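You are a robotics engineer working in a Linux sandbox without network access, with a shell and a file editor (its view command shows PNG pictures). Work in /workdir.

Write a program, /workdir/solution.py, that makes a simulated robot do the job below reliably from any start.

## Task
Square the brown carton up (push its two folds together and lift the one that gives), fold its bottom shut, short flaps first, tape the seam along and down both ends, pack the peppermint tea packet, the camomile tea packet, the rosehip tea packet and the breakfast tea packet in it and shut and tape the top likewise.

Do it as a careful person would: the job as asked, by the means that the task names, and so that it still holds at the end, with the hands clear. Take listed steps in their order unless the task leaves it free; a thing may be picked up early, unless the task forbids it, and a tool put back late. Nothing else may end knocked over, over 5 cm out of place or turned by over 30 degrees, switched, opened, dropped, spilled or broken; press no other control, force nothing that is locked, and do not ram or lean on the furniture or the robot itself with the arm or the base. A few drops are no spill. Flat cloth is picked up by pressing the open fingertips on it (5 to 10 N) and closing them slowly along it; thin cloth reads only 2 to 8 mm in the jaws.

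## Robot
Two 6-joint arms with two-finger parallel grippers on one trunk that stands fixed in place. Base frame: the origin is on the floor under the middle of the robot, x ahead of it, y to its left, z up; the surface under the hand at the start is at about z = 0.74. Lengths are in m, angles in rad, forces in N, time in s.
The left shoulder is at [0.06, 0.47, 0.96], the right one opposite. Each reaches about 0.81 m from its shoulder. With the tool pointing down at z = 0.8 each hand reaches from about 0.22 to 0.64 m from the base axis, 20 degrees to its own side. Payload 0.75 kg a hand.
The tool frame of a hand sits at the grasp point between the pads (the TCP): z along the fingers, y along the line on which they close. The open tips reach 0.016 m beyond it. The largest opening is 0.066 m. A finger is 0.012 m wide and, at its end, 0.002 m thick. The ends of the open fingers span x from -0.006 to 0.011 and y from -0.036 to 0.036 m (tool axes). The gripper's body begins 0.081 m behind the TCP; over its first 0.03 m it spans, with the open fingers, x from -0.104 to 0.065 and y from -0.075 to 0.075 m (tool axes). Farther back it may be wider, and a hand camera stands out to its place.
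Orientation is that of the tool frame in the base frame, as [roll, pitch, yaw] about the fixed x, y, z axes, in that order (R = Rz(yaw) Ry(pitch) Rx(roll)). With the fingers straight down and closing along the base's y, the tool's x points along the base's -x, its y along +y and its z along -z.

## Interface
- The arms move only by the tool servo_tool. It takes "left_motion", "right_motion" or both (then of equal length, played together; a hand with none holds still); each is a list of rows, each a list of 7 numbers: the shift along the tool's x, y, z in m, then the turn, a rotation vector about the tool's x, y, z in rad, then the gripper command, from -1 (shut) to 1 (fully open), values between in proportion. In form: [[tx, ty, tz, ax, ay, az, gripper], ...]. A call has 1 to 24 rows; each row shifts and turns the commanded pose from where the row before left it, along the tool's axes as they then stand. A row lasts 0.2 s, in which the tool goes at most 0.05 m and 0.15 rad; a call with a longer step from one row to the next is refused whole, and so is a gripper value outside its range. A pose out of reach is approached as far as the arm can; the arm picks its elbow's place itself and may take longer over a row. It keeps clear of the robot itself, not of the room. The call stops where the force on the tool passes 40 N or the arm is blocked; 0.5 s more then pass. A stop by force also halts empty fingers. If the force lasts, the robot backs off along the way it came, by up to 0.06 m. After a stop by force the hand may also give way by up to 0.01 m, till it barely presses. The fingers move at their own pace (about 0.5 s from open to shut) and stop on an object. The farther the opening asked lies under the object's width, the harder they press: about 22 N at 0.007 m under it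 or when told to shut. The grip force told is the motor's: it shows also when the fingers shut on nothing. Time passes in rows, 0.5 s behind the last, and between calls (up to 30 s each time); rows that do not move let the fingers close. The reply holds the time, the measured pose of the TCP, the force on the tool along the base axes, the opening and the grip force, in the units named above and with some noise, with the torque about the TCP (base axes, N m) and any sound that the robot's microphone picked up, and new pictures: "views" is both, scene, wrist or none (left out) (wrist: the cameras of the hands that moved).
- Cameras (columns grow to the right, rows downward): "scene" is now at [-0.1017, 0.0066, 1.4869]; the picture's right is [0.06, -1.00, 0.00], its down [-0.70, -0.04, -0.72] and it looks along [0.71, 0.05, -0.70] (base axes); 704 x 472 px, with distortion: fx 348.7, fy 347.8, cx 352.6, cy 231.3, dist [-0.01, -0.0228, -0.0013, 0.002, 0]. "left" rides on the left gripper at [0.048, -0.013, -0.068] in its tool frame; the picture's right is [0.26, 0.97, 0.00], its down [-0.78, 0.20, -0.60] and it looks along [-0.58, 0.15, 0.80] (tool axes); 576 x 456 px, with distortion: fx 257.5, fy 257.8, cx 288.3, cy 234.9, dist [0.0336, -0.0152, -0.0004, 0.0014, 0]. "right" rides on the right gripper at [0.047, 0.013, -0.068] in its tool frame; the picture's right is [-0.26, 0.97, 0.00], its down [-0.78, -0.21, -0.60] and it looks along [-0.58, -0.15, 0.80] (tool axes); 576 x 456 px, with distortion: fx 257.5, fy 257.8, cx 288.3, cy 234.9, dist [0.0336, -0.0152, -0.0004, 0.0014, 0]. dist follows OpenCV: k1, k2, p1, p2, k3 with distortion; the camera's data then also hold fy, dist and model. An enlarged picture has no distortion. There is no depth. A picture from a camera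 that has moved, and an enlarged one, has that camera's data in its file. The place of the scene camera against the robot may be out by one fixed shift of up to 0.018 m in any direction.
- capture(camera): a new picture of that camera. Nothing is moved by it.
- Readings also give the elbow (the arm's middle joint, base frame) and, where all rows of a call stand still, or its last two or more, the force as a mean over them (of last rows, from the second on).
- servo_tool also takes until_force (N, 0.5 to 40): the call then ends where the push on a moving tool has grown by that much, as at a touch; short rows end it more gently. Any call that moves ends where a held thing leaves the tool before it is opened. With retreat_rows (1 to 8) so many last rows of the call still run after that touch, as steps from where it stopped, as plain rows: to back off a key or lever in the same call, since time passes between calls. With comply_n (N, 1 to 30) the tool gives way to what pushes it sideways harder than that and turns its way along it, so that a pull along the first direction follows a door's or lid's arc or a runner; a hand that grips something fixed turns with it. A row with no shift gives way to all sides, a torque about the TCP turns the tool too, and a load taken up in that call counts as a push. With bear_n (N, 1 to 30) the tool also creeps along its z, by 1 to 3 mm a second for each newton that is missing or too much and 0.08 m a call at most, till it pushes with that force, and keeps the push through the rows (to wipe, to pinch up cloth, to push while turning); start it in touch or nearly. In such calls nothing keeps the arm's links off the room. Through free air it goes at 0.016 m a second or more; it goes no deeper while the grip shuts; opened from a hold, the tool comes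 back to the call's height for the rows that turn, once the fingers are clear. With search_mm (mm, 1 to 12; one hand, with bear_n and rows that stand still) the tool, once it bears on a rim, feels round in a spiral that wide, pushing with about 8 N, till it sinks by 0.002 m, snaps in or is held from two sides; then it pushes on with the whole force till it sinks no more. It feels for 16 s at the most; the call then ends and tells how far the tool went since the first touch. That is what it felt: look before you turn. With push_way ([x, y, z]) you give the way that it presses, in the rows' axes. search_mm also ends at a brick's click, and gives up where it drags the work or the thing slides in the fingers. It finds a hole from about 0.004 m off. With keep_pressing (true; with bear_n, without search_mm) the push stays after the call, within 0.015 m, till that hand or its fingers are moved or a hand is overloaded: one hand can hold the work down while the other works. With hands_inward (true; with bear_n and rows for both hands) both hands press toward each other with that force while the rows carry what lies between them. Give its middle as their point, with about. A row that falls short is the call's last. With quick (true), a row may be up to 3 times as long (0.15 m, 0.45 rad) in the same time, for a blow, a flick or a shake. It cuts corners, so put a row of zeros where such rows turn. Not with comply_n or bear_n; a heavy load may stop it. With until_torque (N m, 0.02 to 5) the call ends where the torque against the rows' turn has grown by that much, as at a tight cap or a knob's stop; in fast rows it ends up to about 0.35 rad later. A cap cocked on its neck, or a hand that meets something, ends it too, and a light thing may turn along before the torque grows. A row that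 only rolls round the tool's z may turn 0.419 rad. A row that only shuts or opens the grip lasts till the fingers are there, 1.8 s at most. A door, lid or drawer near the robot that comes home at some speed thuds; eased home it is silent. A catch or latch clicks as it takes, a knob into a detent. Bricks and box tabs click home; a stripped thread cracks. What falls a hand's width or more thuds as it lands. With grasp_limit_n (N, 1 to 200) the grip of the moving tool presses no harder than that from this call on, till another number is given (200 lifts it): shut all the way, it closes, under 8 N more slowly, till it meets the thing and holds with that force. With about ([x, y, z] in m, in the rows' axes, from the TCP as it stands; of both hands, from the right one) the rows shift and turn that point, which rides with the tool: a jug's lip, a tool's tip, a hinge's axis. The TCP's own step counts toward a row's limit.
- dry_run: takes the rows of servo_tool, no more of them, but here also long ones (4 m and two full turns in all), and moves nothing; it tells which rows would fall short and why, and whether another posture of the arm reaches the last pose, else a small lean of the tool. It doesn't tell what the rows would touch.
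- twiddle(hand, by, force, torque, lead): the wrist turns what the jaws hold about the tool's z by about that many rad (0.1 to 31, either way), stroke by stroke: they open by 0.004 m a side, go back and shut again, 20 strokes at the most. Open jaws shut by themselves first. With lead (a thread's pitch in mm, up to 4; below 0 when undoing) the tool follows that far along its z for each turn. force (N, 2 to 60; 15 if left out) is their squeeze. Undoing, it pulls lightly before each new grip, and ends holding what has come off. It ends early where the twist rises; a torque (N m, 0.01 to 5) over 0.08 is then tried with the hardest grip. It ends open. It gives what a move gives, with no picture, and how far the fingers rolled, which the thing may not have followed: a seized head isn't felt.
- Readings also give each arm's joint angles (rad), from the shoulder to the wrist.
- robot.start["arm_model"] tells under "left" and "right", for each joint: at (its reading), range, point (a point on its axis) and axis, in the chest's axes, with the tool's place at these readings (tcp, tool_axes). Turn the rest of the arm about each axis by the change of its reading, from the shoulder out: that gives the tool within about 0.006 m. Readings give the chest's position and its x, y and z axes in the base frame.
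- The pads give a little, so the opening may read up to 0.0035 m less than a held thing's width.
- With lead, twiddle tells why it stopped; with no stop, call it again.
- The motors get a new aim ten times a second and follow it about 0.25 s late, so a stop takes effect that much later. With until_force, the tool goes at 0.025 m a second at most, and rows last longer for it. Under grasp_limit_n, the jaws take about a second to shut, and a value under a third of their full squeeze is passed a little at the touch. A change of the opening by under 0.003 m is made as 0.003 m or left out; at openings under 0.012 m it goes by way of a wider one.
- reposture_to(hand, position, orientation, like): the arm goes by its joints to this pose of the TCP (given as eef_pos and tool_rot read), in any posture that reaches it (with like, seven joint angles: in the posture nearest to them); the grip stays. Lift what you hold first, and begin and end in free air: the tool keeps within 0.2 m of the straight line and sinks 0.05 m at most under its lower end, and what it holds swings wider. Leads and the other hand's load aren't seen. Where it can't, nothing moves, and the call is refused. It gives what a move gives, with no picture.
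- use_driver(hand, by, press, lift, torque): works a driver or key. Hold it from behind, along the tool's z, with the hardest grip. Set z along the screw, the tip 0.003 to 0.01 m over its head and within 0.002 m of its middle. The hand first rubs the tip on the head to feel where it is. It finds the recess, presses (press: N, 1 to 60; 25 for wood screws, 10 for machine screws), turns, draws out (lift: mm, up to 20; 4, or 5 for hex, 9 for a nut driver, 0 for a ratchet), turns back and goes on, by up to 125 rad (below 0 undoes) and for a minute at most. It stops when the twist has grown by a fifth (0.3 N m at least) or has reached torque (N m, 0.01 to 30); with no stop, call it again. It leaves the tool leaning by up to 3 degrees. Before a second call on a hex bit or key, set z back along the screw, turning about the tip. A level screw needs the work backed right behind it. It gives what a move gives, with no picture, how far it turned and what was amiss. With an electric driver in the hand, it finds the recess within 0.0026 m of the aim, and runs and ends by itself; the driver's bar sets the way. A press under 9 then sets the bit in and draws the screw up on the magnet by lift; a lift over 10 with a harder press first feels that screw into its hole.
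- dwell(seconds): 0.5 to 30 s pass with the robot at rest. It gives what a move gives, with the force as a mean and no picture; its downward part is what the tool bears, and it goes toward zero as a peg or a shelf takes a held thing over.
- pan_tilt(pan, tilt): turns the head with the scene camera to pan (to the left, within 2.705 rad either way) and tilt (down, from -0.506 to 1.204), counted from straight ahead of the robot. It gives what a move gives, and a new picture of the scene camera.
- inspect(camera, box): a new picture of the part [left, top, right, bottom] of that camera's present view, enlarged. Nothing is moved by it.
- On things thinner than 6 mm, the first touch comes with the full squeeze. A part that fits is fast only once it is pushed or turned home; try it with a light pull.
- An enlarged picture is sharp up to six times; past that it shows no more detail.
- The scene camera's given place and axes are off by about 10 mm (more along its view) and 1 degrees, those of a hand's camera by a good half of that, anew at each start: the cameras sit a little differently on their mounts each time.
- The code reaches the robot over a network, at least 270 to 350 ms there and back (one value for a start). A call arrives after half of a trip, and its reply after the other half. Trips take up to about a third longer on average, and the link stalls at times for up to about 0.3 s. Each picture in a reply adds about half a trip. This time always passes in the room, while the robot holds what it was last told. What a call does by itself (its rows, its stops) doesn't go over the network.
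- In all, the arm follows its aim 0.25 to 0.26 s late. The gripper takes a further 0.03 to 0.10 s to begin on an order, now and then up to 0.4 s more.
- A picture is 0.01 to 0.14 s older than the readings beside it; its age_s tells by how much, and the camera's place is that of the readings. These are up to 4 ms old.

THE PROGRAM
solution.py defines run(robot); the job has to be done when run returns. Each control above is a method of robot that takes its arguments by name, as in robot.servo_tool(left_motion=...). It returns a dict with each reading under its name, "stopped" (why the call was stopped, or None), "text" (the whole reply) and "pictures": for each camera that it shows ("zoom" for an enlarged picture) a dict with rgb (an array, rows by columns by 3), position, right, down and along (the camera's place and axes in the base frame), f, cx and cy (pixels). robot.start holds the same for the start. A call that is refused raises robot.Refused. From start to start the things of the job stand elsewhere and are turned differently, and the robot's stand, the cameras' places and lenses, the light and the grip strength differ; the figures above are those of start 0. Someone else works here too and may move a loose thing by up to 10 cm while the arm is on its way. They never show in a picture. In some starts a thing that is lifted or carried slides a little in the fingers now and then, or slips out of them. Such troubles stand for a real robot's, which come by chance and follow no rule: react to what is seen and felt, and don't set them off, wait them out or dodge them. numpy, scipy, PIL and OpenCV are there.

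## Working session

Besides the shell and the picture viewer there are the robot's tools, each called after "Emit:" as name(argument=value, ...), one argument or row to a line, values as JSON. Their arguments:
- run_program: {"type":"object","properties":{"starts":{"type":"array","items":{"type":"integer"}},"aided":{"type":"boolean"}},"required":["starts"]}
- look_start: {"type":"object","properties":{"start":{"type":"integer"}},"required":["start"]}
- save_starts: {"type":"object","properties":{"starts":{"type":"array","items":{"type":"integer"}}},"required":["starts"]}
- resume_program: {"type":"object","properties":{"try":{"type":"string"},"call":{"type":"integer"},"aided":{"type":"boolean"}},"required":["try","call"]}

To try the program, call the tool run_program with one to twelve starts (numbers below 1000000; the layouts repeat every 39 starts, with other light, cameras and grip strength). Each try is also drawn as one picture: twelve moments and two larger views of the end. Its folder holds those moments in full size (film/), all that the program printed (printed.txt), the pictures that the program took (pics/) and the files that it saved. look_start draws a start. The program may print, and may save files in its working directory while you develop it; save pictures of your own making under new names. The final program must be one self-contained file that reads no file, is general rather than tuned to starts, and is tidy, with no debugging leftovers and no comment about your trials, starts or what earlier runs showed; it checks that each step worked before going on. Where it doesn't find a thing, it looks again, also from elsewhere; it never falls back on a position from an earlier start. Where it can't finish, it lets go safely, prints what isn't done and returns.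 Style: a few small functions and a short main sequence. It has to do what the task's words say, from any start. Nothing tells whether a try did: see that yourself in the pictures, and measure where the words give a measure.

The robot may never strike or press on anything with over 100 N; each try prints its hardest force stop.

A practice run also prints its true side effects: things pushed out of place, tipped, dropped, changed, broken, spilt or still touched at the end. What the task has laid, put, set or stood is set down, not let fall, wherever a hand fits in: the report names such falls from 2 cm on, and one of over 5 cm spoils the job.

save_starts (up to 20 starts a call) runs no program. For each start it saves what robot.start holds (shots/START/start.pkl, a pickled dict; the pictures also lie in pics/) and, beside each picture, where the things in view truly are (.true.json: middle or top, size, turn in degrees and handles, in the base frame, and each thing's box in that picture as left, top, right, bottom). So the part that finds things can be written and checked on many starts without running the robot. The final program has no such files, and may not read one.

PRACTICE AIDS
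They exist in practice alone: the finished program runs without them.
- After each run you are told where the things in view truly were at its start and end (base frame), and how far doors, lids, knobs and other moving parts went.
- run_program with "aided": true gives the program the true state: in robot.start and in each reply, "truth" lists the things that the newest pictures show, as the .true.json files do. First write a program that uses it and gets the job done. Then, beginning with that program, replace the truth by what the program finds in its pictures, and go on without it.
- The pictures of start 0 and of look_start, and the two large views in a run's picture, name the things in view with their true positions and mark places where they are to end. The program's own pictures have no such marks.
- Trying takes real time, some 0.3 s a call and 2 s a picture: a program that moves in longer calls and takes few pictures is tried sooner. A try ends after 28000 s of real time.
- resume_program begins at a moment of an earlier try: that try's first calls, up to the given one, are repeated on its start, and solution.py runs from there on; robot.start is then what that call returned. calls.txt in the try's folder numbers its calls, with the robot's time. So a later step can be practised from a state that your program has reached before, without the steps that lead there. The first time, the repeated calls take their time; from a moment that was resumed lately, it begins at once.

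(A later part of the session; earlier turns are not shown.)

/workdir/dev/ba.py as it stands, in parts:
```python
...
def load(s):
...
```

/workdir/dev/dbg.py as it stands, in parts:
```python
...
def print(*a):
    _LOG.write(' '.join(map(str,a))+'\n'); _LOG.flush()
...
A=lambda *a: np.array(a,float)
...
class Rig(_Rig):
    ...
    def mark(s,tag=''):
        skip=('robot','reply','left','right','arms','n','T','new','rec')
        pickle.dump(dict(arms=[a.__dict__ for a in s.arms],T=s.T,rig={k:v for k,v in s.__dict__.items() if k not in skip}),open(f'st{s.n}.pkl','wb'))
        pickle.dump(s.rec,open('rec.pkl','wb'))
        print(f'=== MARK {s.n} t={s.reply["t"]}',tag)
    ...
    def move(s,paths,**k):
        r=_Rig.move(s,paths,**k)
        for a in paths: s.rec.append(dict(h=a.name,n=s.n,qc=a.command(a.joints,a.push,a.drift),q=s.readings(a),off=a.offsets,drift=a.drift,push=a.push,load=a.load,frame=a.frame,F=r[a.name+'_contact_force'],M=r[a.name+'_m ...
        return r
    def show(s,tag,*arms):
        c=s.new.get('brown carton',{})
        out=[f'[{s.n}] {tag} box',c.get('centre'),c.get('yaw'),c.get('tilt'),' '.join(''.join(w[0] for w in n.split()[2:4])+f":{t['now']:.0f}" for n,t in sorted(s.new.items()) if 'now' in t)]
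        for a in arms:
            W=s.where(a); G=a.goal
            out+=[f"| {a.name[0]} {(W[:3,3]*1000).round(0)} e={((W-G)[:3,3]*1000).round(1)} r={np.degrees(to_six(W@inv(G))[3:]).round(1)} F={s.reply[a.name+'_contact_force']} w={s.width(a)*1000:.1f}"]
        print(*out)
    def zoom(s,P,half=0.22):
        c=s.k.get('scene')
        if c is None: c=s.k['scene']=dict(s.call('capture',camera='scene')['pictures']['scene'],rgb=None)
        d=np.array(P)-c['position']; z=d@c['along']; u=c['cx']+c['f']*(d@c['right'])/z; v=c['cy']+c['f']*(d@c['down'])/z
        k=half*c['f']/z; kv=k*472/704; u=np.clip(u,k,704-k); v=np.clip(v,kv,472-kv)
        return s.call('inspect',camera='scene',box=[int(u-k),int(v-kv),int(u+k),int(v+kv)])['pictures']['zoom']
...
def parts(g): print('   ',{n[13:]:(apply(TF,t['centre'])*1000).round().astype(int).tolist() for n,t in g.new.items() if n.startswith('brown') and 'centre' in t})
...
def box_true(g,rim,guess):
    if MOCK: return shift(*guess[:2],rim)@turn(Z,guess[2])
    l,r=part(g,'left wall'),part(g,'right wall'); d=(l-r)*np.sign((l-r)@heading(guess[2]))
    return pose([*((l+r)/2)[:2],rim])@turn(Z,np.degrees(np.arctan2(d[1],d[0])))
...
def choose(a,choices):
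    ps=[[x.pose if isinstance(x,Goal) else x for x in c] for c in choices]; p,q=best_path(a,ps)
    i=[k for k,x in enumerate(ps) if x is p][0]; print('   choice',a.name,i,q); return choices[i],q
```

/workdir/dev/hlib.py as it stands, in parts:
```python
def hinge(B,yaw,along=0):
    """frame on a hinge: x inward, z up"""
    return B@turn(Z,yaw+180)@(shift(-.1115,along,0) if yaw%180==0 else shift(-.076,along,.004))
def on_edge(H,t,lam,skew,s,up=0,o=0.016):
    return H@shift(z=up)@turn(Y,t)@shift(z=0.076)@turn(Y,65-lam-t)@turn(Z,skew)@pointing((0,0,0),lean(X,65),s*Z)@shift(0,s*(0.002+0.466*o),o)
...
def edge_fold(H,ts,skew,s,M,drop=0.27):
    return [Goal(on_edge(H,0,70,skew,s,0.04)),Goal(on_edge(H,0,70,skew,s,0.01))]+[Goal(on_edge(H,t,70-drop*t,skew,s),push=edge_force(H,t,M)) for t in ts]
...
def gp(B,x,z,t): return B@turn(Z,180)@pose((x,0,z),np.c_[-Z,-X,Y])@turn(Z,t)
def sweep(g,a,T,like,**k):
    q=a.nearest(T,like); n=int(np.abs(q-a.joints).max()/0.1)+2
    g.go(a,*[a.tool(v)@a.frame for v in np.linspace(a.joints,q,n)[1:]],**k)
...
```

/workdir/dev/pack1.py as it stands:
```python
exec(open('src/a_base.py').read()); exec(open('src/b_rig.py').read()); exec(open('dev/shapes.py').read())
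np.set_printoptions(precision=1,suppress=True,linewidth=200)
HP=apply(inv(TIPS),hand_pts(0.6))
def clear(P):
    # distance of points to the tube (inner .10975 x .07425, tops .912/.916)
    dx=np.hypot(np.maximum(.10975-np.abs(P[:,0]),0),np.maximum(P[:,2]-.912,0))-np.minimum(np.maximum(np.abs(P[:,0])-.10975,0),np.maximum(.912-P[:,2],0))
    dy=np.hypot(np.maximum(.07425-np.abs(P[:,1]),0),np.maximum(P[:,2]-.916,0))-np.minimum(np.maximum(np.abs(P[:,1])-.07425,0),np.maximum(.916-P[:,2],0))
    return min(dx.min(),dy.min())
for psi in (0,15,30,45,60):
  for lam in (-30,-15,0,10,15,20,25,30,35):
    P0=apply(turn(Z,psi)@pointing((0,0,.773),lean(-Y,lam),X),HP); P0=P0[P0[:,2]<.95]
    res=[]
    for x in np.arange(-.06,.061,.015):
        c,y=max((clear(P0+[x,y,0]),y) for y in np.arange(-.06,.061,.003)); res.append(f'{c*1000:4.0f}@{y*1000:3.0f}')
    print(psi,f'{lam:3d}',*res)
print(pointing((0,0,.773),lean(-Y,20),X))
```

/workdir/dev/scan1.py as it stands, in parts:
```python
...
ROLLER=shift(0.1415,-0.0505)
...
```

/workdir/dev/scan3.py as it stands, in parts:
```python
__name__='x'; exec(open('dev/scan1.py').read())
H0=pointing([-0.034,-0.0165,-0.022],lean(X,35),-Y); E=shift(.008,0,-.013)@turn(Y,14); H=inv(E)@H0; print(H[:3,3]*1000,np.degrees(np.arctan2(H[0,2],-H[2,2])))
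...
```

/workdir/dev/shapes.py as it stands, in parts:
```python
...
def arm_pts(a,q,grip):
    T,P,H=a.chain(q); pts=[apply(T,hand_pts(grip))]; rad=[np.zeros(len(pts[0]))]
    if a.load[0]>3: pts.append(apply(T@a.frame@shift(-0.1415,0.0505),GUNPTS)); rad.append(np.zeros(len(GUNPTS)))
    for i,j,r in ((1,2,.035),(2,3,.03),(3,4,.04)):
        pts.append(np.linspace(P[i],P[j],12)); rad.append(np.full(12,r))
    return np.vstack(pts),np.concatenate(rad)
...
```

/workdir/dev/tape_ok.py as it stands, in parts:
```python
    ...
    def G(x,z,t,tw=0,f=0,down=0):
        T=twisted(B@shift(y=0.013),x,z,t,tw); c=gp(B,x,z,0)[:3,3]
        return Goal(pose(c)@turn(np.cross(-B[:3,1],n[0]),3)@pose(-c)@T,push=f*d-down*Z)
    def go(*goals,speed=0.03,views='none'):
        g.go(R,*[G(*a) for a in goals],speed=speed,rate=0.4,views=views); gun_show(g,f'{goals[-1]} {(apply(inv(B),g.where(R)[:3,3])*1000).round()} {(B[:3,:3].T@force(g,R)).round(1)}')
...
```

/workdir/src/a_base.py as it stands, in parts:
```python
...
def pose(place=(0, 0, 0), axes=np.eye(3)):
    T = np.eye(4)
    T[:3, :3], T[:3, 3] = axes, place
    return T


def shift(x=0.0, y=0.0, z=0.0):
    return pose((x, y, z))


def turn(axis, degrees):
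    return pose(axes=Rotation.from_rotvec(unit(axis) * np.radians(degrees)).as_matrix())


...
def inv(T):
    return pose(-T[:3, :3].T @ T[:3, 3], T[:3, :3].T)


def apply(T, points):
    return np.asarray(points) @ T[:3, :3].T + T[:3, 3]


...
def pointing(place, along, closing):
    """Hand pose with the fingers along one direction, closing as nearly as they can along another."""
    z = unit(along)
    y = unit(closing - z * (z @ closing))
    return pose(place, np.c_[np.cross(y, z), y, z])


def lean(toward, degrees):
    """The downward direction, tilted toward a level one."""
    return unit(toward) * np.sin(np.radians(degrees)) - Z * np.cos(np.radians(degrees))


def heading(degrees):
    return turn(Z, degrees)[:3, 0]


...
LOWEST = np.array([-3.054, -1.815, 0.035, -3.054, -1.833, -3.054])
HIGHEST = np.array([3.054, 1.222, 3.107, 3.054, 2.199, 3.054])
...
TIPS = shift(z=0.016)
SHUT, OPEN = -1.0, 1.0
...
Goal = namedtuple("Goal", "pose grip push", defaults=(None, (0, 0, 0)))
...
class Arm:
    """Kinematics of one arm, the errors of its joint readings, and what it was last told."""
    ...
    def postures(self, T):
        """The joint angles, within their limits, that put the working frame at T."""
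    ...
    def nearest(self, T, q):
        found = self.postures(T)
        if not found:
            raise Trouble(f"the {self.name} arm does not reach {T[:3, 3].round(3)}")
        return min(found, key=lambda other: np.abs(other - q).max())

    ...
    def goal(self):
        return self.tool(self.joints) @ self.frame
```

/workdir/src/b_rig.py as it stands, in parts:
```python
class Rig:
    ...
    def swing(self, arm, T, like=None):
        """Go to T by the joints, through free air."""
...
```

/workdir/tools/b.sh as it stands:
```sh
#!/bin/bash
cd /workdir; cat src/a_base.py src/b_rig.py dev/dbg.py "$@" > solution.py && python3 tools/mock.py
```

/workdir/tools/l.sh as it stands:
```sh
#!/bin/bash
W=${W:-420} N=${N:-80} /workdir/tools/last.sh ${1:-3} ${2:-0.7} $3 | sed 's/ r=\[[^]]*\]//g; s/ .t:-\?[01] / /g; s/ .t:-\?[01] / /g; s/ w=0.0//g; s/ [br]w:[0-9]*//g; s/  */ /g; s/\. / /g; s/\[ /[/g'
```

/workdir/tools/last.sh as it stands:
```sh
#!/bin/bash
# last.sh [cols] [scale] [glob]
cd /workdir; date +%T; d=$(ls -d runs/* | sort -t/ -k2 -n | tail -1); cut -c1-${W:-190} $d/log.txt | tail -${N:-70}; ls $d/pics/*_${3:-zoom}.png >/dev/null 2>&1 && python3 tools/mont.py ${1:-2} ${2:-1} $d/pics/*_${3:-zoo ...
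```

View /tmp/m.png

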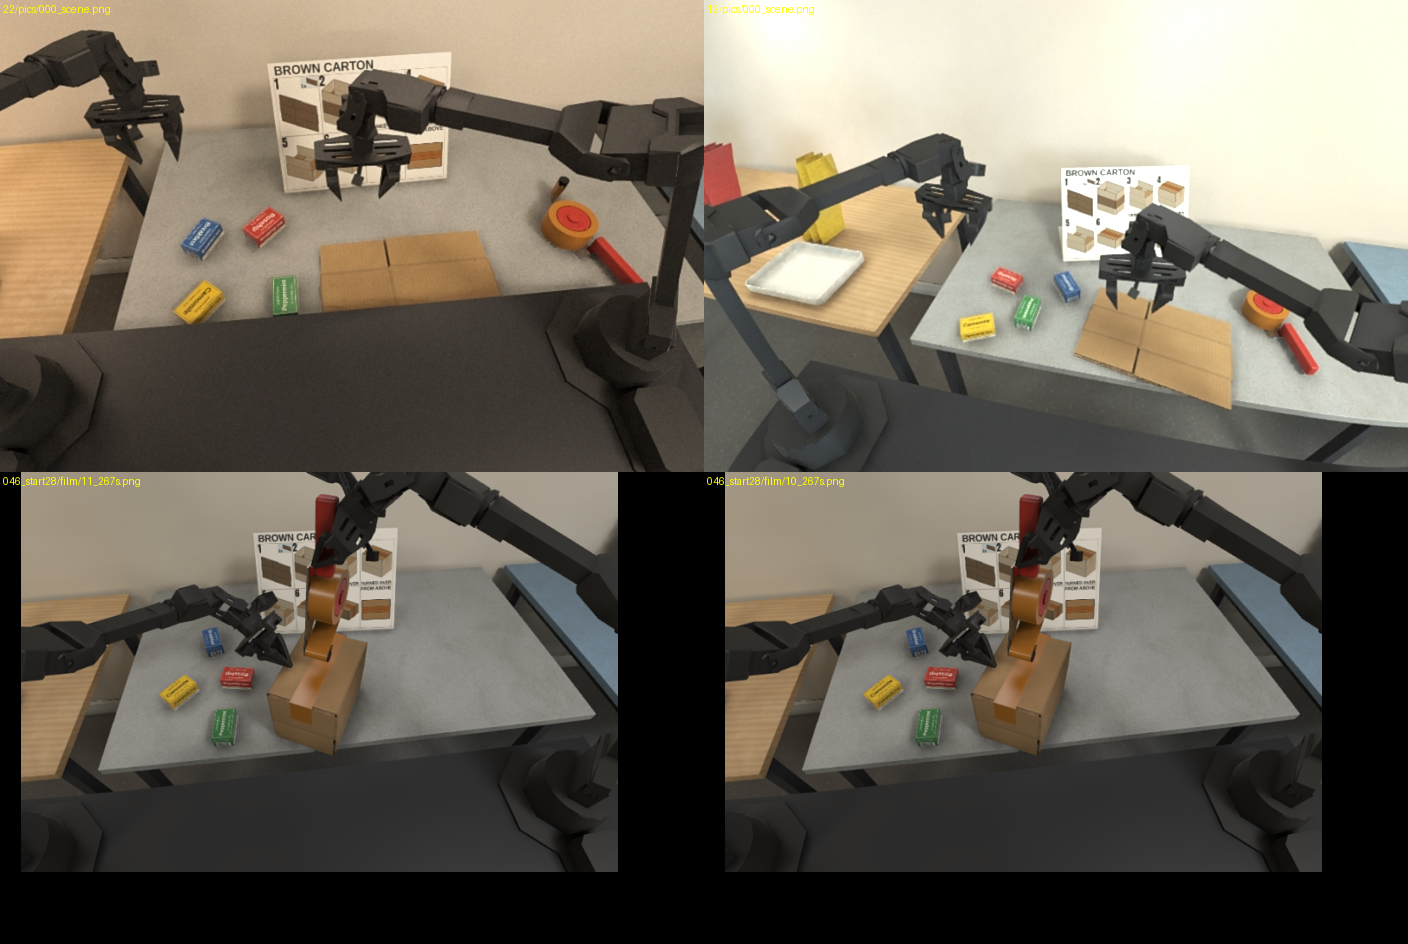

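```bash
cd /workdir && python3 dev/pack1.py | head -9; cat > dev/h7.py <<'E'
def clasp(C,side,spin0,roll,lam,gap=0,f=0,up=0):
    """C: frame on the squeeze axis (x along seam, z up)"""
    T=C@shift(z=up)@turn(Y,roll)@pointing(Y*side*(0.078+gap),-side*Y,X*spin0)
    c=T[:3,3]; T=pose(c)@turn(C[:3,0],side*lam)@pose(-c)@T
    return Goal(T,OPEN,-side*f*C[:3,1])
def flip_path(C0,C1,side,s,d):
    k=lambda *a,**kw: clasp(a[0],side,s,*a[1:],**kw)
    M0=pose([*C0[:2,3],0.92],C0[:3,:3]); M1=pose([*C1[:2,3],0.92],C1[:3,:3])
    return [k(C0,0,35,0.05,up=0.08),k(C0,0,35,0.02),k(C0,0,35,0.003),k(C0,0,35,0.003,6),k(M0,0,25,0.002,6)]+[k(M1,d*r,0,0,6) for r in (0,45,90,135,180)]+[k(M1,d*180,25,0.002,6),k(C1,d*180,35,0.003,6),k(C1,d*180,35,0.003),k(C1,d*180,35,0.03),k(C1,d*180,35,0.05,up=0.12)]
@guarded
def run(robot):
    g=Rig(robot,('046_start28',119)); L,R=g.arms; B=g.k['B']; G=g.k['G']
    g.go(L,Goal(shift(z=0.02)@L.goal),speed=0.05); g.go(L,L.goal@shift(z=-0.1))
    R.load=(4.4,apply(inv(TIPS)@R.frame,R.load[1])); R.frame=TIPS
    T=G@pointing([-0.040,-0.0165,-0.021],lean(X,40),-Y)
    p,q=choose(R,[[shift(-0.08,0,0.22)@T,shift(z=0.08)@T,T]])
    g.go(R,shift(0,-0.15,0)@R.goal); sweep(g,R,p[0],q); g.go(R,p[1],views='wrist'); g.go(R,shift(z=0.004)@T,speed=0.04); R.load=(0,A(0,0,0)); g.go(R,T); g.show('gun down',R)
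    g.go(R,Goal(T,0.3),rest=2); g.go(R,shift(z=0.16)@T,speed=0.1,views='both'); g.show('gun left',R); print(g.T['red tape gun']); g.mark()
    C0=box_true(g,0.832,(0.38,-0.057,-28)); C1=shift(0.39,-0.04,0.822)@turn(Z,-10)
    P={}
    for d in (1,-1):
        try:
            for a in g.arms: P[a]=choose(a,[flip_path(C0,C1,a.side,s,d) for s in (1,-1)])
            break
        except Trouble as e: print(d,e)
    for a in g.arms: g.swing(a,P[a][0][0].pose,P[a][1])
    def step(i,j,**k): g.move({a:P[a][0][i:j] for a in g.arms},**k); g.show(f'step {i}',L,R)
    step(0,2); step(2,4,speed=0.04); step(4,6,speed=0.06); g.zoom(C1[:3,3],0.3); step(6,8); g.zoom(C1[:3,3],0.3); step(8,11); g.zoom(C1[:3,3],0.3); step(11,12,speed=0.05); step(12,14,speed=0.04); step(14,15); g.zoom(C1[:3,3],0.2); parts(g); g.mark()
E
tools/b.sh dev/hlib.py dev/h7.py; grep -v '^\[' /tmp/mock/log.txt
```

```text
0 -30  -31@ 60  -31@ 60  -31@ 60  -31@ 60  -31@ 60  -31@ 60  -31@ 60  -31@ 60  -31@ 60
0 -15  -25@ 60  -17@ 54  -17@ 54  -17@ 54  -17@ 54  -17@ 54  -17@ 54  -17@ 54  -25@ 60
0   0  -25@ 33  -14@ 24  -14@ 24  -14@ 24  -14@ 24  -14@ 24  -14@ 24  -14@ 24  -25@ 33
0  10  -25@ 18  -10@  3   -8@  0   -8@  0   -8@  0   -8@  0   -8@  0  -10@  3  -25@ 18
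0  15  -25@ 12  -10@ -3   -4@ -9   -4@ -9   -4@ -9   -4@ -9   -4@ -9  -10@ -3  -25@ 12
0  20  -25@  6  -10@ -9   -1@-18   -1@-18   -1@-18   -1@-18   -1@-18  -10@ -9  -25@  6
0  25  -25@  0  -10@-15    1@-27    1@-27    1@-27    1@-27    1@-27  -10@-15  -25@  0
0  30  -25@ -6  -10@-27    2@-45    2@-45    2@-45    2@-45    2@-45  -10@-27  -25@ -6
0  35  -25@-18  -10@-45   -1@-57   -1@-57   -1@-57   -1@-57   -1@-57  -10@-45  -25@-18
line [406, 433] move {'arms': 42}
line [406, 437] move {'r_table': -115}
line [406, 437] move {'r_table': -191}
mock ok
   choice right 0 [-0.132 -0.162  2.19   0.457  0.485  2.478]
{'name': 'red tape gun', 'centre': [0.419, -0.077, 1.108], 'size': [0.307, 0.125, 0.058], 'yaw': 147.0, 'tilt': 90, 'foot_top_z': [0.951, 1.265], 'handles': [[0.408, -0.072, 1.203]]}
=== MARK 129 t=24 
   choice left 0 [ 0.508  0.751  1.17   0.994  1.357 -1.851]
   choice right 0 [ 0.683 -0.087  2.522 -1.005 -0.387 -2.409]
    {}
=== MARK 143 t=53 
```

Emit:
resume_program(
  try="046_start28",
  call=119,
  aided=true,
)

```text
start 28: the program ran to its end; ended at 320 s after 24 calls; force stops 0; side effects: none; picture: runs/047_start28/film.png
truly, at the start (base frame, m): brown carton middle [0.438, -0.094, 0.742], turned -89.0 degrees; peppermint tea packet middle [0.347, 0.184, 0.759], turned -4.0 degrees; brown carton inside top [0.396, -0.094, 0.818], turned -89.0 degrees; camomile tea packet middle [0.47, 0.312, 0.759], turned -43.0 degrees; rosehip tea packet middle [0.492, 0.157, 0.759], turned 72.0 degrees; breakfast tea packet middle [0.655, 0.24, 0.759], turned -165.0 degrees; brown carton left bottom flap middle [0.355, -0.06, 0.748], turned to 0.0 degrees (shut 90.0, open 0.0); brown carton front bottom flap middle [0.352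, -0.095, 0.742], turned to 0.0 degrees (shut 90.0, open 0.0); brown carton left wall middle [0.438, -0.058, 0.748], turned to 2.0 degrees (shut 90.0, open 0.0); brown carton back bottom flap middle [0.355, -0.245, 0.751], turned to 0.0 degrees (shut 90.0, open 0.0); brown carton back wall middle [0.442, -0.243, 0.751], turned to 178.0 degrees (shut 90.0, open 0.0); brown carton left top flap middle [0.52, -0.057, 0.748], turned to 0.0 degrees (shut 90.0, open 0.0); brown carton front top flap middle [0.525, -0.092, 0.742], turned to 0.0 degrees (shut 90.0, open 0.0); brown carton back top flap middle [0.528, -0.242, 0.751], turned to 0.0 degrees (shut 90.0, open 0.0)
truly, at the end (base frame, m): brown carton middle [0.401, 0.026, 0.79], turned -11.0 degrees; peppermint tea packet middle [0.347, 0.184, 0.759], turned -4.0 degrees; brown carton inside top [0.386, -0.049, 0.748], turned -11.0 degrees; camomile tea packet middle [0.47, 0.312, 0.759], turned -43.0 degrees; rosehip tea packet middle [0.5, 0.158, 0.759], turned 79.0 degrees; breakfast tea packet middle [0.655, 0.24, 0.759], turned -165.0 degrees; brown carton back top flap middle [0.371, -0.124, 0.876], turned to 0.4 degrees (shut 90.0, open 0.0); brown carton front top flap middle [0.4, 0.026, 0.876], turned to 1.0 degrees (shut 90.0, open 0.0); brown carton back wall middle [0.371, -0.124, 0.79], turned to 90.2 degrees (shut 90.0, open 0.0); brown carton left top flap middle [0.276, -0.027, 0.872], turned to 0.0 degrees (shut 90.0, open 0.0); brown carton right top flap middle [0.496, -0.071, 0.872], turned to -0.0 degrees (shut 90.0, open 0.0); brown carton back bottom flap middle [0.378, -0.087, 0.742], turned to 89.9 degrees (shut 90.0, open 0.0); brown carton front bottom flap middle [0.393, -0.011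, 0.742], turned to 90.0 degrees (shut 90.0, open 0.0); brown carton left wall middle [0.276, -0.028, 0.79], turned to 89.8 degrees (shut 90.0, open 0.0); brown carton right wall middle [0.495, -0.071, 0.79], turned to 89.8 degrees (shut 90.0, open 0.0); brown carton right bottom flap middle [0.458, -0.063, 0.746], turned to 89.7 degrees (shut 90.0, open 0.0)
truly, parts that move: brown carton left bottom flap turns from 90 (shut) to 0 (open) degrees: 0 at the start, 0 to 90 on the way, 89.7 at the end; brown carton front bottom flap turns from 90 (shut) to 0 (open) degrees: 0 at the start, 0 to 90.2 on the way, 90 at the end; brown carton left wall turns from 90 (shut) to 0 (open) degrees: 2 at the start, 2 to 89.9 on the way, 89.8 at the end; brown carton back bottom flap turns from 90 (shut) to 0 (open) degrees: 0 at the start, 0 to 90.3 on the way, 89.9 at the end; brown carton back wall turns from 90 (shut) to 0 (open) degrees: 178 at the start, 90.1 to 178 on the way, 90.2 at the end; brown carton left top flap turns from 90 (shut) to 0 (open) degrees: 0 at the start, 0 to 0 on the way, 0 at the end; brown carton front top flap turns from 90 (shut) to 0 (open) degrees: 0 at the start, -0.4 to 1 on the way, 1 at the end; brown carton back top flap turns from 90 (shut) to 0 (open) degrees: 0 at the start, 0 to 1.9 on the way, 0.4 at the end
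```

```bash
cd /workdir && tools/l.sh 2 0.7
```

```text
04:06:16
 choice right 0 [-0.132 -0.162 2.19 0.457 0.485 2.478]
[127] gun down box [0.417, 0.012, 0.864] 152.0 90 bb:90 fb:90 lb:90 rb:90 | r [555 -477 750.] e=[1.7 3 1.5] F=[-1.9, -0.6, 1.2] w=21.8
[129] gun left box [0.417, 0.012, 0.864] 152.0 90 bb:90 fb:90 rb:90 | r [552 -479 905.] e=[-1.4 1.1 -3.5] F=[-0.9, 0.3, -3.3] w=42.9
{'name': 'red tape gun', 'centre': [0.577, -0.462, 0.769], 'size': [0.307, 0.125, 0.058], 'yaw': 10.0, 'tilt': 0, 'foot_top_z': [0.74, 0.798], 'handles': [[0.488, -0.496, 0.769]]}
=== MARK 129 t=289.7 
 choice left 0 [0.492 0.726 1.217 1.001 1.334 -1.862]
 choice right 0 [0.651 -0.049 2.477 -1.116 -0.419 -2.341]
[132] step 0 box [0.417, 0.012, 0.864] 152.0 90 bb:90 fb:90 rb:90 | l [431 37 834.] e=[0.9 -0.1 2.3] F=[-4.8, 3.2, 2.1] w=65.9 | r [342 -138 832.] e=[-1.3 0.2 0.4] F=[-2.4, -3.2, 2.3] w=65.9
[133] step 2 box [0.418, 0.012, 0.864] 152.0 90 bb:90 fb:90 rb:90 | l [427 25 835.] e=[4.3 2.3 3.2] F=[-1.7, 11.3, 2.3] w=65.9 | r [351 -124 832.] e=[0 -1.2 0.1] F=[-7.6, -12.7, 5.7] w=65.5
[134] step 4 box [0.402, 0.029, 0.941] 168.0 86 bb:90 fb:90 rb:90 | l [406 40 914.] e=[2.6 3.2 -6.4] F=[4.6, 5.6, -0.8] w=65.9 | r [376 -119 919.] e=[-0.5 -1.7 -0.9] F=[-4.3, -8.1, 3.4] w=65.9
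[136] step 6 box [0.428, 0.024, 0.914] -2.0 89 bb:90 fb:90 rb:90 | l [406 40 915.] e=[2.3 3.1 -5.1] F=[3.9, 6.8, -1.1] w=65.9 | r [379 -119 918.] e=[2.4 -2.5 -1.8] F=[-5.6, -8.5, -0.1] w=65.5
[138] step 8 box [0.399, 0.027, 0.888] -12.0 92 bb:90 fb:90 lb:90 lw:90 rb:90 | l [408 42 918.] e=[3.7 3.2 -2 ] F=[0.9, 8.4, -3.8] w=65.9 | r [378 -122 917.] e=[1.5 -3.6 -2.9] F=[-1.6, -8.9, -4.7] w=65.9
[140] step 11 box [0.401, 0.026, 0.795] -11.0 91 bb:90 fb:90 lb:90 lw:90 rb:90 | l [406 42 823.] e=[1.7 2.2 1.1] F=[-1.6, 10.7, 2.5] w=65.9 | r [377 -122 824.] e=[0.7 -2.1 1.6] F=[-4.6, -11.0, 3.5] w=65.9
[141] step 12 box [0.401, 0.026, 0.79] -11.0 90 bb:90 fb:90 lb:90 lw:90 rb:90 | l [407 66 820.] e=[-1.6 -0.8 -2.3] F=[3.8, -3.3, -2.9] w=65.9 | r [370 -146 821.] e=[-0.9 0.5 -0.6] F=[4.5, 2.3, -3.7] w=65.9
[142] step 14 box [0.401, 0.026, 0.79] -11.0 90 bb:90 fb:90 lb:90 lw:90 rb:90 | l [412 85 942.] e=[-0.5 -1.5 -0.3] F=[-0.3, -0.7, -3.8] w=65.9 | r [368 -167 941.] e=[-0.2 -0.6 -0.6] F=[0.3, 0.5, -3.5] w=65.9
 {'': [404, 32, 790], 'back top flap': [377, -118, 876], 'front top flap': [403, 32, 876], 'back wall': [377, -118, 790], 'left top flap': [281, -23, 872], 'right top flap': [501, -63, 872], 'back bottom flap': [384, -81, 742], 'front bottom flap': [397, -5, 742], 'left wall': [281, -24, 790], 'right wall': [500, -63, 790], 'right bottom flap': [463, -55, 746]}
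=== MARK 143 t=319.6 
```

View /tmp/m.png

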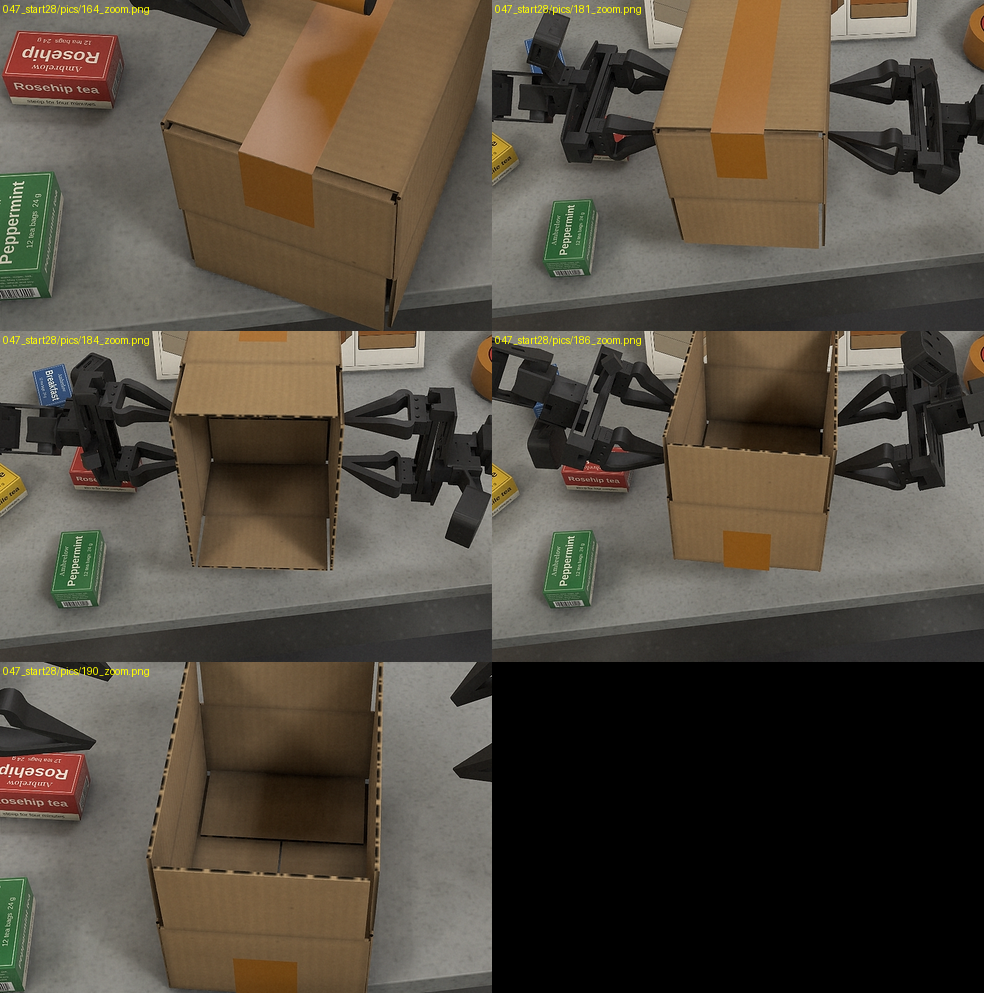

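```bash
cd /workdir
cat > dev/scan4.py <<'E'
__name__='x'; exec(open('dev/scan1.py').read()); exec(open('dev/hlib.py').read()); exec(open('dev/shapes.py').read()); exec(open('dev/h7.py').read())
import sys
L,R,RG=Arm('left',1),Arm('right',-1),Arm('right',-1)
RG.frame=TIPS@inv(pointing([-0.038,-0.0165,-0.019],lean(X,49),-Y))@ROLLER; RG.load=(4.4,0)
P=lambda gs:[g.pose if isinstance(g,Goal) else g for g in gs]
def quick(arm,poses):
    best=None
    for first in arm.postures(poses[0]):
        path=[first]
        try:
            for T in poses[1:]: path.append(arm.nearest(T,path[-1]))
        except Trouble: continue
        path=np.array(path)
        if np.abs(np.diff(path,axis=0)).max()>1.6: continue
        room=min((path-LOWEST).min(),(HIGHEST-path).min(),np.abs(path[:,4]).min(),path[:,2].min()-0.37)
        if best is None or room>best[0]: best=(room,path)
    return best
def front(arm,path):
    # least leaflet foot x that the path needs
    w=0
    for q in path:
        p,r=arm_pts(arm,q,-1); k=p[:,2]-r<1.015
        if k.any(): w=max(w,(p[k,0]+r[k]-0.25*(p[k,2]-.74)).max())
    return w
def ev(arm,choices):
    rs=[quick(arm,P(c)) for c in choices]; rs=[r for r in rs if r]
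    if not rs: return None
    good=[r for r in rs if r[0]>0.2] or [max(rs,key=lambda r:r[0])]
    return max(r[0] for r in good),min(front(arm,r[1][::2]) for r in good)
def steps(x,y,yaw):
    out={}
    for z in (.908,.836):
        B=shift(x,y,z)@turn(Z,yaw); T=B@shift(0,.013,.006)
        lf=lambda H,k,s:[on_edge(H,0,70,k,s,.04)]+[on_edge(H,t,70-.08*t,k,s) for t in (0,45,89)]
        d=dict(pR=ev(R,[edge_fold(hinge(B,0,k*sg*0.001),(0,40,78),k,s,.2,.1) for s in (1,-1) for k in (0,-20,-35)]),
          pL=ev(L,[edge_fold(hinge(B,180,k*sg*0.001),(0,40,78),k,s,.2,.1) for s in (1,-1) for k in (0,-20)]),
          wR=ev(R,[[B@pointing(p,lean(Y,l),X) for p in ((0.05,-.035,.1),(0,-.035,-.01))] for l in (0,)]),
          wL=ev(L,[[B@pointing(p,lean(X,50),s*Z) for p in ((-.1,0,.08),(-.066,0,0))] for s in (1,-1)]),
          lL=ev(L,[lf(hinge(B,90,-.045),k,s) for s in (1,-1) for k in (0,20,35)]),
          lR=ev(R,[lf(hinge(B,270,-.05),k,s) for s in (1,-1) for k in (0,20,-20)]),
          pin=ev(L,[[B@pointing((-.02,.06,h),lean(heading(-90+k),50),s*Z) for h in (0,.05)] for s in (1,-1) for k in (0,20,35)]),
          tape=ev(RG,[[gp(T,*a) for a in ((-.145,.03,-8),(-.135,-.066,-8),(-.13,.024,0),(-.03,.012,10),(.103,.012,25),(.12,.02,45),(.135,.02,58),(.125,-.066,58),(.125,-.06,33),(.15,.04,20))]]))
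        if z>.9:
            C=shift(x,y,.832)@turn(Z,yaw)
            for a in (L,R): d['f'+a.name[0]]=ev(a,[flip_path(C,C,a.side,s,1)[:5] for s in (1,-1)])
        for k,v in d.items(): out.setdefault(k,[]).append(v)
    return ' '.join(f'{k}:'+('  X  ' if None in v else f'{min(r[0] for r in v)*100:3.0f}'+(f'/{max(r[1] for r in v)*100:.0f}' if k in('pR','tape','lL','fl') else '')) for k,v in out.items())
sg=1
for x in (.33,.38,.44):
  for y in (-.02,-.08,-.14):
    for yaw in (-28,-40): print(x,y,yaw,steps(x,y,yaw),flush=True)
E
time python3 dev/scan4.py
```

```text
Traceback (most recent call last):
  File "/workdir/dev/scan4.py", line 51, in <module>
    for yaw in (-28,-40): print(x,y,yaw,steps(x,y,yaw),flush=True)
                                        ~~~~~^^^^^^^^^
  File "/workdir/dev/scan4.py", line 35, in steps
    d=dict(pR=ev(R,[edge_fold(hinge(B,0,k*sg*0.001),(0,40,78),k,s,.2,.1) for s in (1,-1) for k in (0,-20,-35)]),
                    ~~~~~~~~~^^^^^^^^^^^^^^^^^^^^^^^^^^^^^^^^^^^^^^^^^^^
  File "<string>", line 9, in edge_fold
  File "<string>", line 7, in edge_force
NameError: name 'A' is not defined

real	0m0.615s
user	0m0.612s
sys	0m0.062s
```

```bash
cd /workdir && sed -i 's/^import sys/import sys; A=lambda *a: np.array(a,float)/' dev/scan4.py && time python3 dev/scan4.py
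```

```text
0.33 -0.02 -28 pR: 36/51 pL: 67 wR:  X   wL: 66 lL: 66/32 lR: 64 pin: 72 tape: 26/53 fl: 51/45 fr: 27
0.33 -0.02 -40 pR: 53/48 pL: 53 wR:  X   wL: 46 lL: 67/36 lR: 58 pin: 68 tape:  X   fl: 35/49 fr: 37
0.33 -0.08 -28 pR: 45/51 pL: 53 wR:  X   wL: 61 lL: 56/32 lR: 72 pin: 62 tape: 50/53 fl: 41/45 fr: 35
0.33 -0.08 -40 pR: 61/48 pL: 54 wR:  X   wL: 48 lL: 58/36 lR: 56 pin: 61 tape:  X   fl: 22/49 fr: 32
0.33 -0.14 -28 pR: 52/51 pL: 44 wR: 13 wL: 45 lL: 43/32 lR: 65 pin: 50 tape: 61/53 fl: 28/45 fr: 30
0.33 -0.14 -40 pR: 66/48 pL: 46 wR:  X   wL: 52 lL: 46/36 lR: 47 pin: 49 tape: 45/51 fl:  X   fr: 21
0.38 -0.02 -28 pR:  X   pL: 64 wR:  5 wL: 58 lL: 63/37 lR: 58 pin: 63 tape:  X   fl: 39/50 fr: 32
0.38 -0.02 -40 pR: 40/53 pL: 43 wR:  X   wL: 37 lL: 60/41 lR: 50 pin: 61 tape:  X   fl: 18/54 fr: 27
0.38 -0.08 -28 pR: 28/58 pL: 50 wR: 13 wL: 59 lL: 52/37 lR: 65 pin: 53 tape: 18/58 fl: 28/50 fr: 44
0.38 -0.08 -40 pR: 48/53 pL: 45 wR:  X   wL: 40 lL: 51/41 lR: 61 pin: 51 tape: 10/56 fl:  X   fr: 26
0.38 -0.14 -28 pR: 36/58 pL: 36 wR: 22 wL: 43 lL: 41/37 lR: 70 pin: 45 tape: 41/58 fl: 11/50 fr: 45
0.38 -0.14 -40 pR: 53/53 pL: 42 wR:  X   wL: 46 lL: 38/41 lR: 64 pin: 39 tape: 48/56 fl:  X   fr: 30
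0.44 -0.02 -28 pR:  X   pL: 54 wR:  X   wL: 48 lL: 56/43 lR: 47 pin: 59 tape:  X   fl: 20/56 fr: 38
0.44 -0.02 -40 pR:  X   pL: 32 wR:  X   wL: 27 lL: 50/47 lR: 54 pin: 48 tape:  X   fl:  X   fr: 21
0.44 -0.08 -28 pR:  X   pL: 45 wR: 22 wL: 54 lL: 46/43 lR: 58 pin: 49 tape:  X   fl:  X   fr: 50
0.44 -0.08 -40 pR: 26/59 pL: 34 wR:  X   wL: 31 lL: 40/47 lR: 62 pin: 37 tape: 10/62 fl:  X   fr: 28
0.44 -0.14 -28 pR:  X   pL: 27 wR: 31 wL: 37 lL: 33/43 lR: 68 pin: 36 tape:  X   fl:  X   fr: 64
0.44 -0.14 -40 pR: 33/59 pL: 36 wR:  8 wL: 39 lL: 26/47 lR: 67 pin: 22 tape: 33/62 fl:  X   fr: 39
real	0m1.832s
user	0m1.971s
sys	0m0.032s
```

```bash
cd /workdir && python3 - <<'E'
s=open('dev/scan4.py').read()
s=s.replace("lean(Y,l),X) for p in ((0.05,-.035,.1),(0,-.035,-.01))] for l in (0,)]","-Z,l*X) for p in ((0.05,-.035,.1),(0,-.035,-.01))] for l in (-1,)]")
s=s.replace("C=shift(x,y,.832)@turn(Z,yaw)","C=shift(x,y,.832)@turn(Z,yaw)@shift(-.05)").replace("hinge(B,90,-.045)","hinge(B,90,-.075)")
s=s.replace("min(front(arm,r[1][::2]) for r in good)","min(front(arm,r[1][::2]) for r in good),max(min(room(arm_pts(arm,q,-1))['board'] for q in r[1]) for r in good)")
s=s.replace("else '')) for k,v","else '')+(f' b{min(r[2] for r in v)*1000:.0f}' if min(r[2] for r in v)<.04 else '')) for k,v")
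s=s[:s.index('for x in (.33')]+'''for S in ((.33,-.08,-28),(.33,-.12,-35),(.35,-.10,-28),(.35,-.13,-35),(.35,-.16,-42),(.38,-.11,-33),(.38,-.14,-36),(.41,-.14,-36),(.43,-.15,-38),(.44,-.15,-40)): print(S,steps(*S),flush=True)
'''
open('dev/scan4.py','w').write(s)
E
python3 dev/scan4.py
```

```text
(0.33, -0.08, -28) pR: 45/51 pL: 53 b12 wR: 64 wL: 61 b2 lL: 61/30 lR: 72 pin: 62 tape: 50/53 b-8 fl: 54/41 fr: 26 b1
(0.33, -0.12, -35) pR: 59/49 pL: 48 b21 wR: 70 wL: 57 b2 lL: 54/32 lR: 56 pin: 51 tape: 48/52 b-8 fl: 39/43 fr: 28 b1
(0.35, -0.1, -28) pR: 42/53 pL: 47 b31 wR: 64 wL: 55 b2 lL: 55/32 lR: 72 pin: 55 tape: 55/55 b-7 fl: 47/43 fr: 29 b1
(0.35, -0.13, -35) pR: 54/51 pL: 44 wR: 69 wL: 53 b5 lL: 53/34 lR: 62 pin: 51 tape: 53/54 b-5 fl: 32/45 fr: 24 b1
(0.35, -0.16, -42) pR: 64/49 pL: 40 b38 wR: 72 wL: 48 b14 lL: 45/36 lR: 49 pin: 38 tape: 49/52 b2 fl:  9/48 fr: 26 b1
(0.38, -0.11, -33) pR: 40/54 pL: 46 wR: 62 wL: 55 b24 lL: 54/36 lR: 71 pin: 52 tape: 52/57 b8 fl: 32/47 fr: 28 b17
(0.38, -0.14, -36) pR: 47/53 pL: 40 wR: 66 wL: 49 b28 lL: 48/37 lR: 70 pin: 43 tape: 55/57 b12 fl: 18/49 fr: 26 b10
(0.41, -0.14, -36) pR: 38/60 pL: 37 wR: 62 wL: 47 lL: 43/40 lR: 70 pin: 36 tape: 45/60 b32 fl:  5/52 fr: 31 b37
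(0.43, -0.15, -38) pR: 34/62 pL: 33 wR: 60 wL: 43 lL: 37/43 lR: 68 pin: 25 tape: 36/61 b32 fl:  X   fr: 32
(0.44, -0.15, -40) pR: 34/59 pL: 33 wR: 59 wL: 41 lL: 34/45 lR: 67 pin: 18 tape: 35/62 b32 fl:  X   fr: 30
```

```bash
cd /workdir && cat dev/calib_study.py dev/ba2.py; cat runs/013_start28/solution.py | sed -n '/^def run/,$p'; ls runs/013_start28/pics | head -20; ls runs/047_start28/pics
```

```text
import sys,pickle,time; sys.path.insert(0,'/workdir/tools')
from cam import *
from scipy.spatial.transform import Rotation as Rot
from scipy.optimize import least_squares
np.set_printoptions(precision=4,suppress=True,linewidth=200)
RES=0.00125; X0,Y0=0.15,-0.9; NX,NY=int(0.75/RES),int(1.5/RES)
GRID=np.stack(np.broadcast_arrays((X0+RES*np.arange(NX))[None],(Y0+RES*np.arange(NY))[:,None],0.74),-1).astype(np.float32)
def axes(c): return np.array([c['right'],c['down'],c['along']]).T
def speckle(c):
    d=GRID-c['position']; dep=d@c['along']; 
    far=(dep<0.55*np.linalg.norm(d,axis=-1))|(dep>c['f']*0.002)
    uv=proj(c,GRID).astype(np.float32); uv[far]=-9
    rgb=cv2.remap(c['rgb'].astype(np.float32),uv[...,0],uv[...,1],cv2.INTER_LINEAR)
    g=np.log(rgb.mean(2)+5)
    s=cv2.GaussianBlur(g,(0,0),1.0)-cv2.GaussianBlur(g,(0,0),4)
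    sm=cv2.blur(rgb,(5,5)); sat=(sm.max(2)-sm.min(2))/(sm.max(2)+1)
    bad=cv2.dilate(((abs(s)>0.09)|(g<np.log(55))|(sat>0.3)).astype(np.uint8),np.ones((11,11)))>0
    s[bad]=0; s/=np.sqrt(cv2.blur(s*s,(41,41))/(cv2.blur((~bad).astype(np.float32),(41,41))+1e-3)+1e-7)
    return np.nan_to_num(s),~bad
def matches(c,ref,reach,N=32,stride=20):
    s,ok=speckle(c); out=[]
    fr=cv2.boxFilter(ok.astype(np.float32),-1,(N,N),anchor=(0,0))
    for i in range(0,NY-N,stride):
        for j in range(0,NX-N,stride):
            if fr[i,j]<0.8: continue
            i0,j0=max(0,i-reach),max(0,j-reach)
            m=cv2.matchTemplate(ref[i0:i+N+reach,j0:j+N+reach],s[i:i+N,j:j+N],cv2.TM_CCORR)/N/N
            _,mx,_,(x,y)=cv2.minMaxLoc(m)
            if mx<0.3 or not(0<x<m.shape[1]-1 and 0<y<m.shape[0]-1): continue
            dx=(m[y,x-1]-m[y,x+1])/(2*(m[y,x-1]+m[y,x+1]-2*mx)); dy=(m[y-1,x]-m[y+1,x])/(2*(m[y-1,x]+m[y+1,x]-2*mx))
            out.append((j,i,j0+x+dx,i0+y+dy,mx))
    o=np.array(out).reshape(-1,5); W=lambda a:np.c_[X0+RES*(a[:,0]+N/2-.5),Y0+RES*(a[:,1]+N/2-.5),np.full(len(a),0.74)]
    ray=(W(o[:,:2])-c['position'])@axes(c); 
    return ray[:,:2]/ray[:,2:],W(o[:,2:4]),W(o[:,:2]),o[:,4]
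def moved(c,x):
    R=Rot.from_rotvec(x[3:]).as_matrix()
    return dict(c,position=c['position']+x[:3],right=R@c['right'],down=R@c['down'],along=R@c['along'])
def locate(c,ref):
    ray,W,V,sc=matches(c,ref,64)
    if len(W)<5: return None
    M,inl=cv2.estimateAffinePartial2D(V[:,:2]*1000,W[:,:2]*1000,ransacReprojThreshold=5)
    inl=inl.ravel()>0
    if inl.sum()<5: return None
    ray,W=ray[inl],W[inl]; x=np.zeros(6); n0=inl.sum()
    for it,reach in enumerate((12,4,0)):
        def res(x):
            cc=moved(c,x); d=(W-cc['position'])@axes(cc)
            return np.r_[((d[:,:2]/d[:,2:]-ray)*d[:,2:]).ravel()/0.0004,x[:3]/0.02,x[3:]/0.06]
        r=least_squares(res,x,loss='soft_l1'); x=r.x
        if reach: ray,W,V,sc=matches(moved(c,x),ref,reach,24,16)
    e=np.linalg.norm(r.fun[:-6].reshape(-1,2),axis=1); k=e<2.5
    return dict(x=x,ray=ray[k],W=W[k],n0=n0,n=len(W),rms=np.median(e)*0.4)
if __name__=='__main__':
  for s in (28,5,16):
    D=pickle.load(open(f'runs/013_start{s}/cal.pkl','rb'))
    S=[speckle(z) for z in D['zs']]; ref=(sum(a for a,b in S)/np.maximum(1,sum(b*1 for a,b in S))).astype(np.float32)
    t=time.time()
    for d in D['data']:
        d['loc']=l=locate(d['pic'],ref)
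        if s==28: print(d['h'],None if l is None else (l['n0'],l['n'],len(l['W']),round(l['rms'],2),(l['x'][:3]*1000).round(1),np.degrees(l['x'][3:]).round(1)))
        d['pic']['rgb']=None
    print(s,time.time()-t,sum(d['loc'] is not None for d in D['data']))
    D['zs']=None; pickle.dump(D,open(f'/tmp/loc{s}.pkl','wb'))
from ba import *
def torques(h,q):
    p,R,P,Ax,Rs=chain(h,q)
    ms=[(1,0.8,(P[1]+P[2])/2),(2,0.5,(P[2]+P[3])/2),(3,0.4,(P[3]+P[4])/2),(4,0.15,(P[4]+P[5])/2),(5,0.6,P[5]+R@np.array([0,0,-0.02]))]
    t=np.zeros(6)
    for k,m,c in ms:
        for j in range(k+1): t[j]+=Ax[j]@np.cross(c-P[j],[0,0,-9.81*m])
    return t
def true_W(D,xs,W):
    c=D['scene']; d=(W-c['position'])@Rot.from_rotvec(xs[3:]).as_matrix().T; o=c['position']+xs[:3]
    return o+d*((0.74-o[2])/d[:,2:])
groups=dict(off=(6,0.04),mp=(3,0.005),mr=(3,0.01),sag=(6,0.01),bg=(6,0.01),bd=(6,0.01),base=(3,0.003),tilt=(2,0.01),gain=(6,0.01))
def fit(D,use,verbose=True,sel=None):
    idx={};n=6;sig=[0.01]*3+[0.015]*3
    for h in SIDE:
        for g in use: idx[h,g]=slice(n,n+groups[g][0]); n+=groups[g][0]; sig+=[groups[g][1]]*groups[g][0]
    sig=np.array(sig)
    L=[d for d in D['data'] if d['loc']['rms']<0.6]
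    for d in L:
        d['tau']=torques(d['h'],d['q']); k=np.linspace(0,len(d['loc']['W'])-1,30).astype(int); d['W']=d['loc']['W'][k]; d['ray']=d['loc']['ray'][k]
    def G(x,h,g): return x[idx[h,g]] if g in use else np.zeros(groups[g][0])
    def tool(x,d):
        h=d['h']; q=d['q']+G(x,h,'off')+G(x,h,'sag')*d['tau']+G(x,h,'bg')*np.tanh(d['tau']/0.02)+G(x,h,'bd')*d['dir']+G(x,h,'gain')*(d['q']-np.array([0.5,0.3,1.5,0,1.2,0]))
        p,R=fk(h,q); s=np.array([0.06,0.47*SIDE[h],0.96]); T=Rot.from_rotvec([*G(x,h,'tilt'),0]).as_matrix()
        return s+G(x,h,'base')+T@(p-s),T@R
    def one(x,d):
        p,R=tool(x,d); h=d['h']
        cp=p+R@(d['mp']+G(x,h,'mp')); cR=R@Rot.from_rotvec(G(x,h,'mr')).as_matrix()@d['mR']
        v=(true_W(D,x[:6],d['W'])-cp)@cR
        return ((v[:,:2]/v[:,2:]-d['ray'])*v[:,2:]).ravel()
    def res(x): return np.r_[np.concatenate([one(x,d) for d in L])/0.004,x/sig]
    r=least_squares(res,np.zeros(n),x_scale=sig,loss='soft_l1',max_nfev=25); x=r.x
    e=np.array([np.sqrt(np.mean(one(x,d)**2)) for d in L])*1000
    print(use,'rms mm: med',np.median(e).round(2),'p90',np.percentile(e,90).round(2),'max',e.max().round(2))
    if verbose:
        print('  scene',x[:3]*1000,np.degrees(x[3:6]))
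        for (h,g),i in idx.items(): print('  ',h,g,x[i]*(1000 if g in('mp','base') else 57.3))
    return x
if __name__=='__main__':
  for s in (28,5):
    D=load(s); print(s)
    fit(D,['off','mp','mr'])
    fit(D,['off','mp','mr','sag'],False)
    fit(D,['off','mp','mr','bg'],False)
    fit(D,['off','mp','mr','bd'],False)
    fit(D,['off','mp','mr','gain'],False)
    fit(D,list(groups))
def run(robot):
    b=Bot(robot); rng=np.random.default_rng(1); data=[]
    b.move(left=([0.3,0.5,1.05],DOWN),right=([0.33,-0.45,1.05],DOWN))
    b.move(left=([0.12,0.74,1.08],rot(Z,70)@DOWN),right=([0.1,-0.74,1.08],rot(Z,-70)@DOWN))
    r=b.call('pan_tilt',pan=-0.12,tilt=0.85); c=r['pictures']['scene']; zs=[]
    for y in (0.28,-0.1,-0.5):
        for x in (0.35,0.62): zs.append(b.zoom([x,y,0.74],0.27))
    for i in range(26):
        for h in SIDE:
            while True:
                p=A(rng.uniform(0.28,0.5),SIDE[h]*rng.uniform(0.12,0.35 if h=='left' else 0.55),rng.uniform(0.84,0.98))
                az=rng.uniform(-100,100)-SIDE[h]*40; ln=rng.uniform(0,80)
                R=rot(Z,az)@rot(Y,-ln)@DOWN@rot(Z,rng.uniform(-180,180))
                look=R@A(-0.58,0.15*SIDE[h],0.8); cam=p+R@A(0.048,0,-0.068)
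                if look[2]>-0.55 or p[2]-0.1*R[2,2]-0.11*np.sin(np.radians(ln))<0.86: continue
                hit=cam+look*(0.74-cam[2])/look[2]
                if not(0.3<hit[0]<0.62 and -0.6<hit[1]<0.35): continue
                qs=[q for q in iks(h,p,R) if okq(q,0.15)]
                if qs and qs[0][4]>0.3: break
            try: r=b.call('reposture_to',hand=h,position=list(map(float,p)),orientation=list(map(float,Rot.from_matrix(R).as_euler('xyz'))),like=q7(qs[0]))
            except robot.Refused as e: print('refused',h,p,qs[0],e); continue
            pic=b.call('capture',camera=h)['pictures'][h]
            if i<3: print(r['t'],q6(r,h)-qs[0],r['stopped'],r['text'].split('\n')[-1])
            data.append(dict(h=h,qc=qs[0],pic=pic,r={k:v for k,v in r.items() if k.startswith(h)}))
    pickle.dump(dict(scene=c,zs=zs,data=data,T=b.T),open('cal.pkl','wb'))
000_left.json
000_left.png
000_right.json
000_right.png
000_scene.json
000_scene.png
004_scene.json
004_scene.png
005_zoom.json
005_zoom.png
006_zoom.json
006_zoom.png
007_zoom.json
007_zoom.png
008_zoom.json
008_zoom.png
009_zoom.json
009_zoom.png
010_zoom.json
010_zoom.png
164_zoom.json
164_zoom.png
170_right.json
170_right.png
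175_right.json
175_right.png
175_scene.json
175_scene.png
181_zoom.json
181_zoom.png
184_zoom.json
184_zoom.png
186_zoom.json
186_zoom.png
190_zoom.json
190_zoom.png
```

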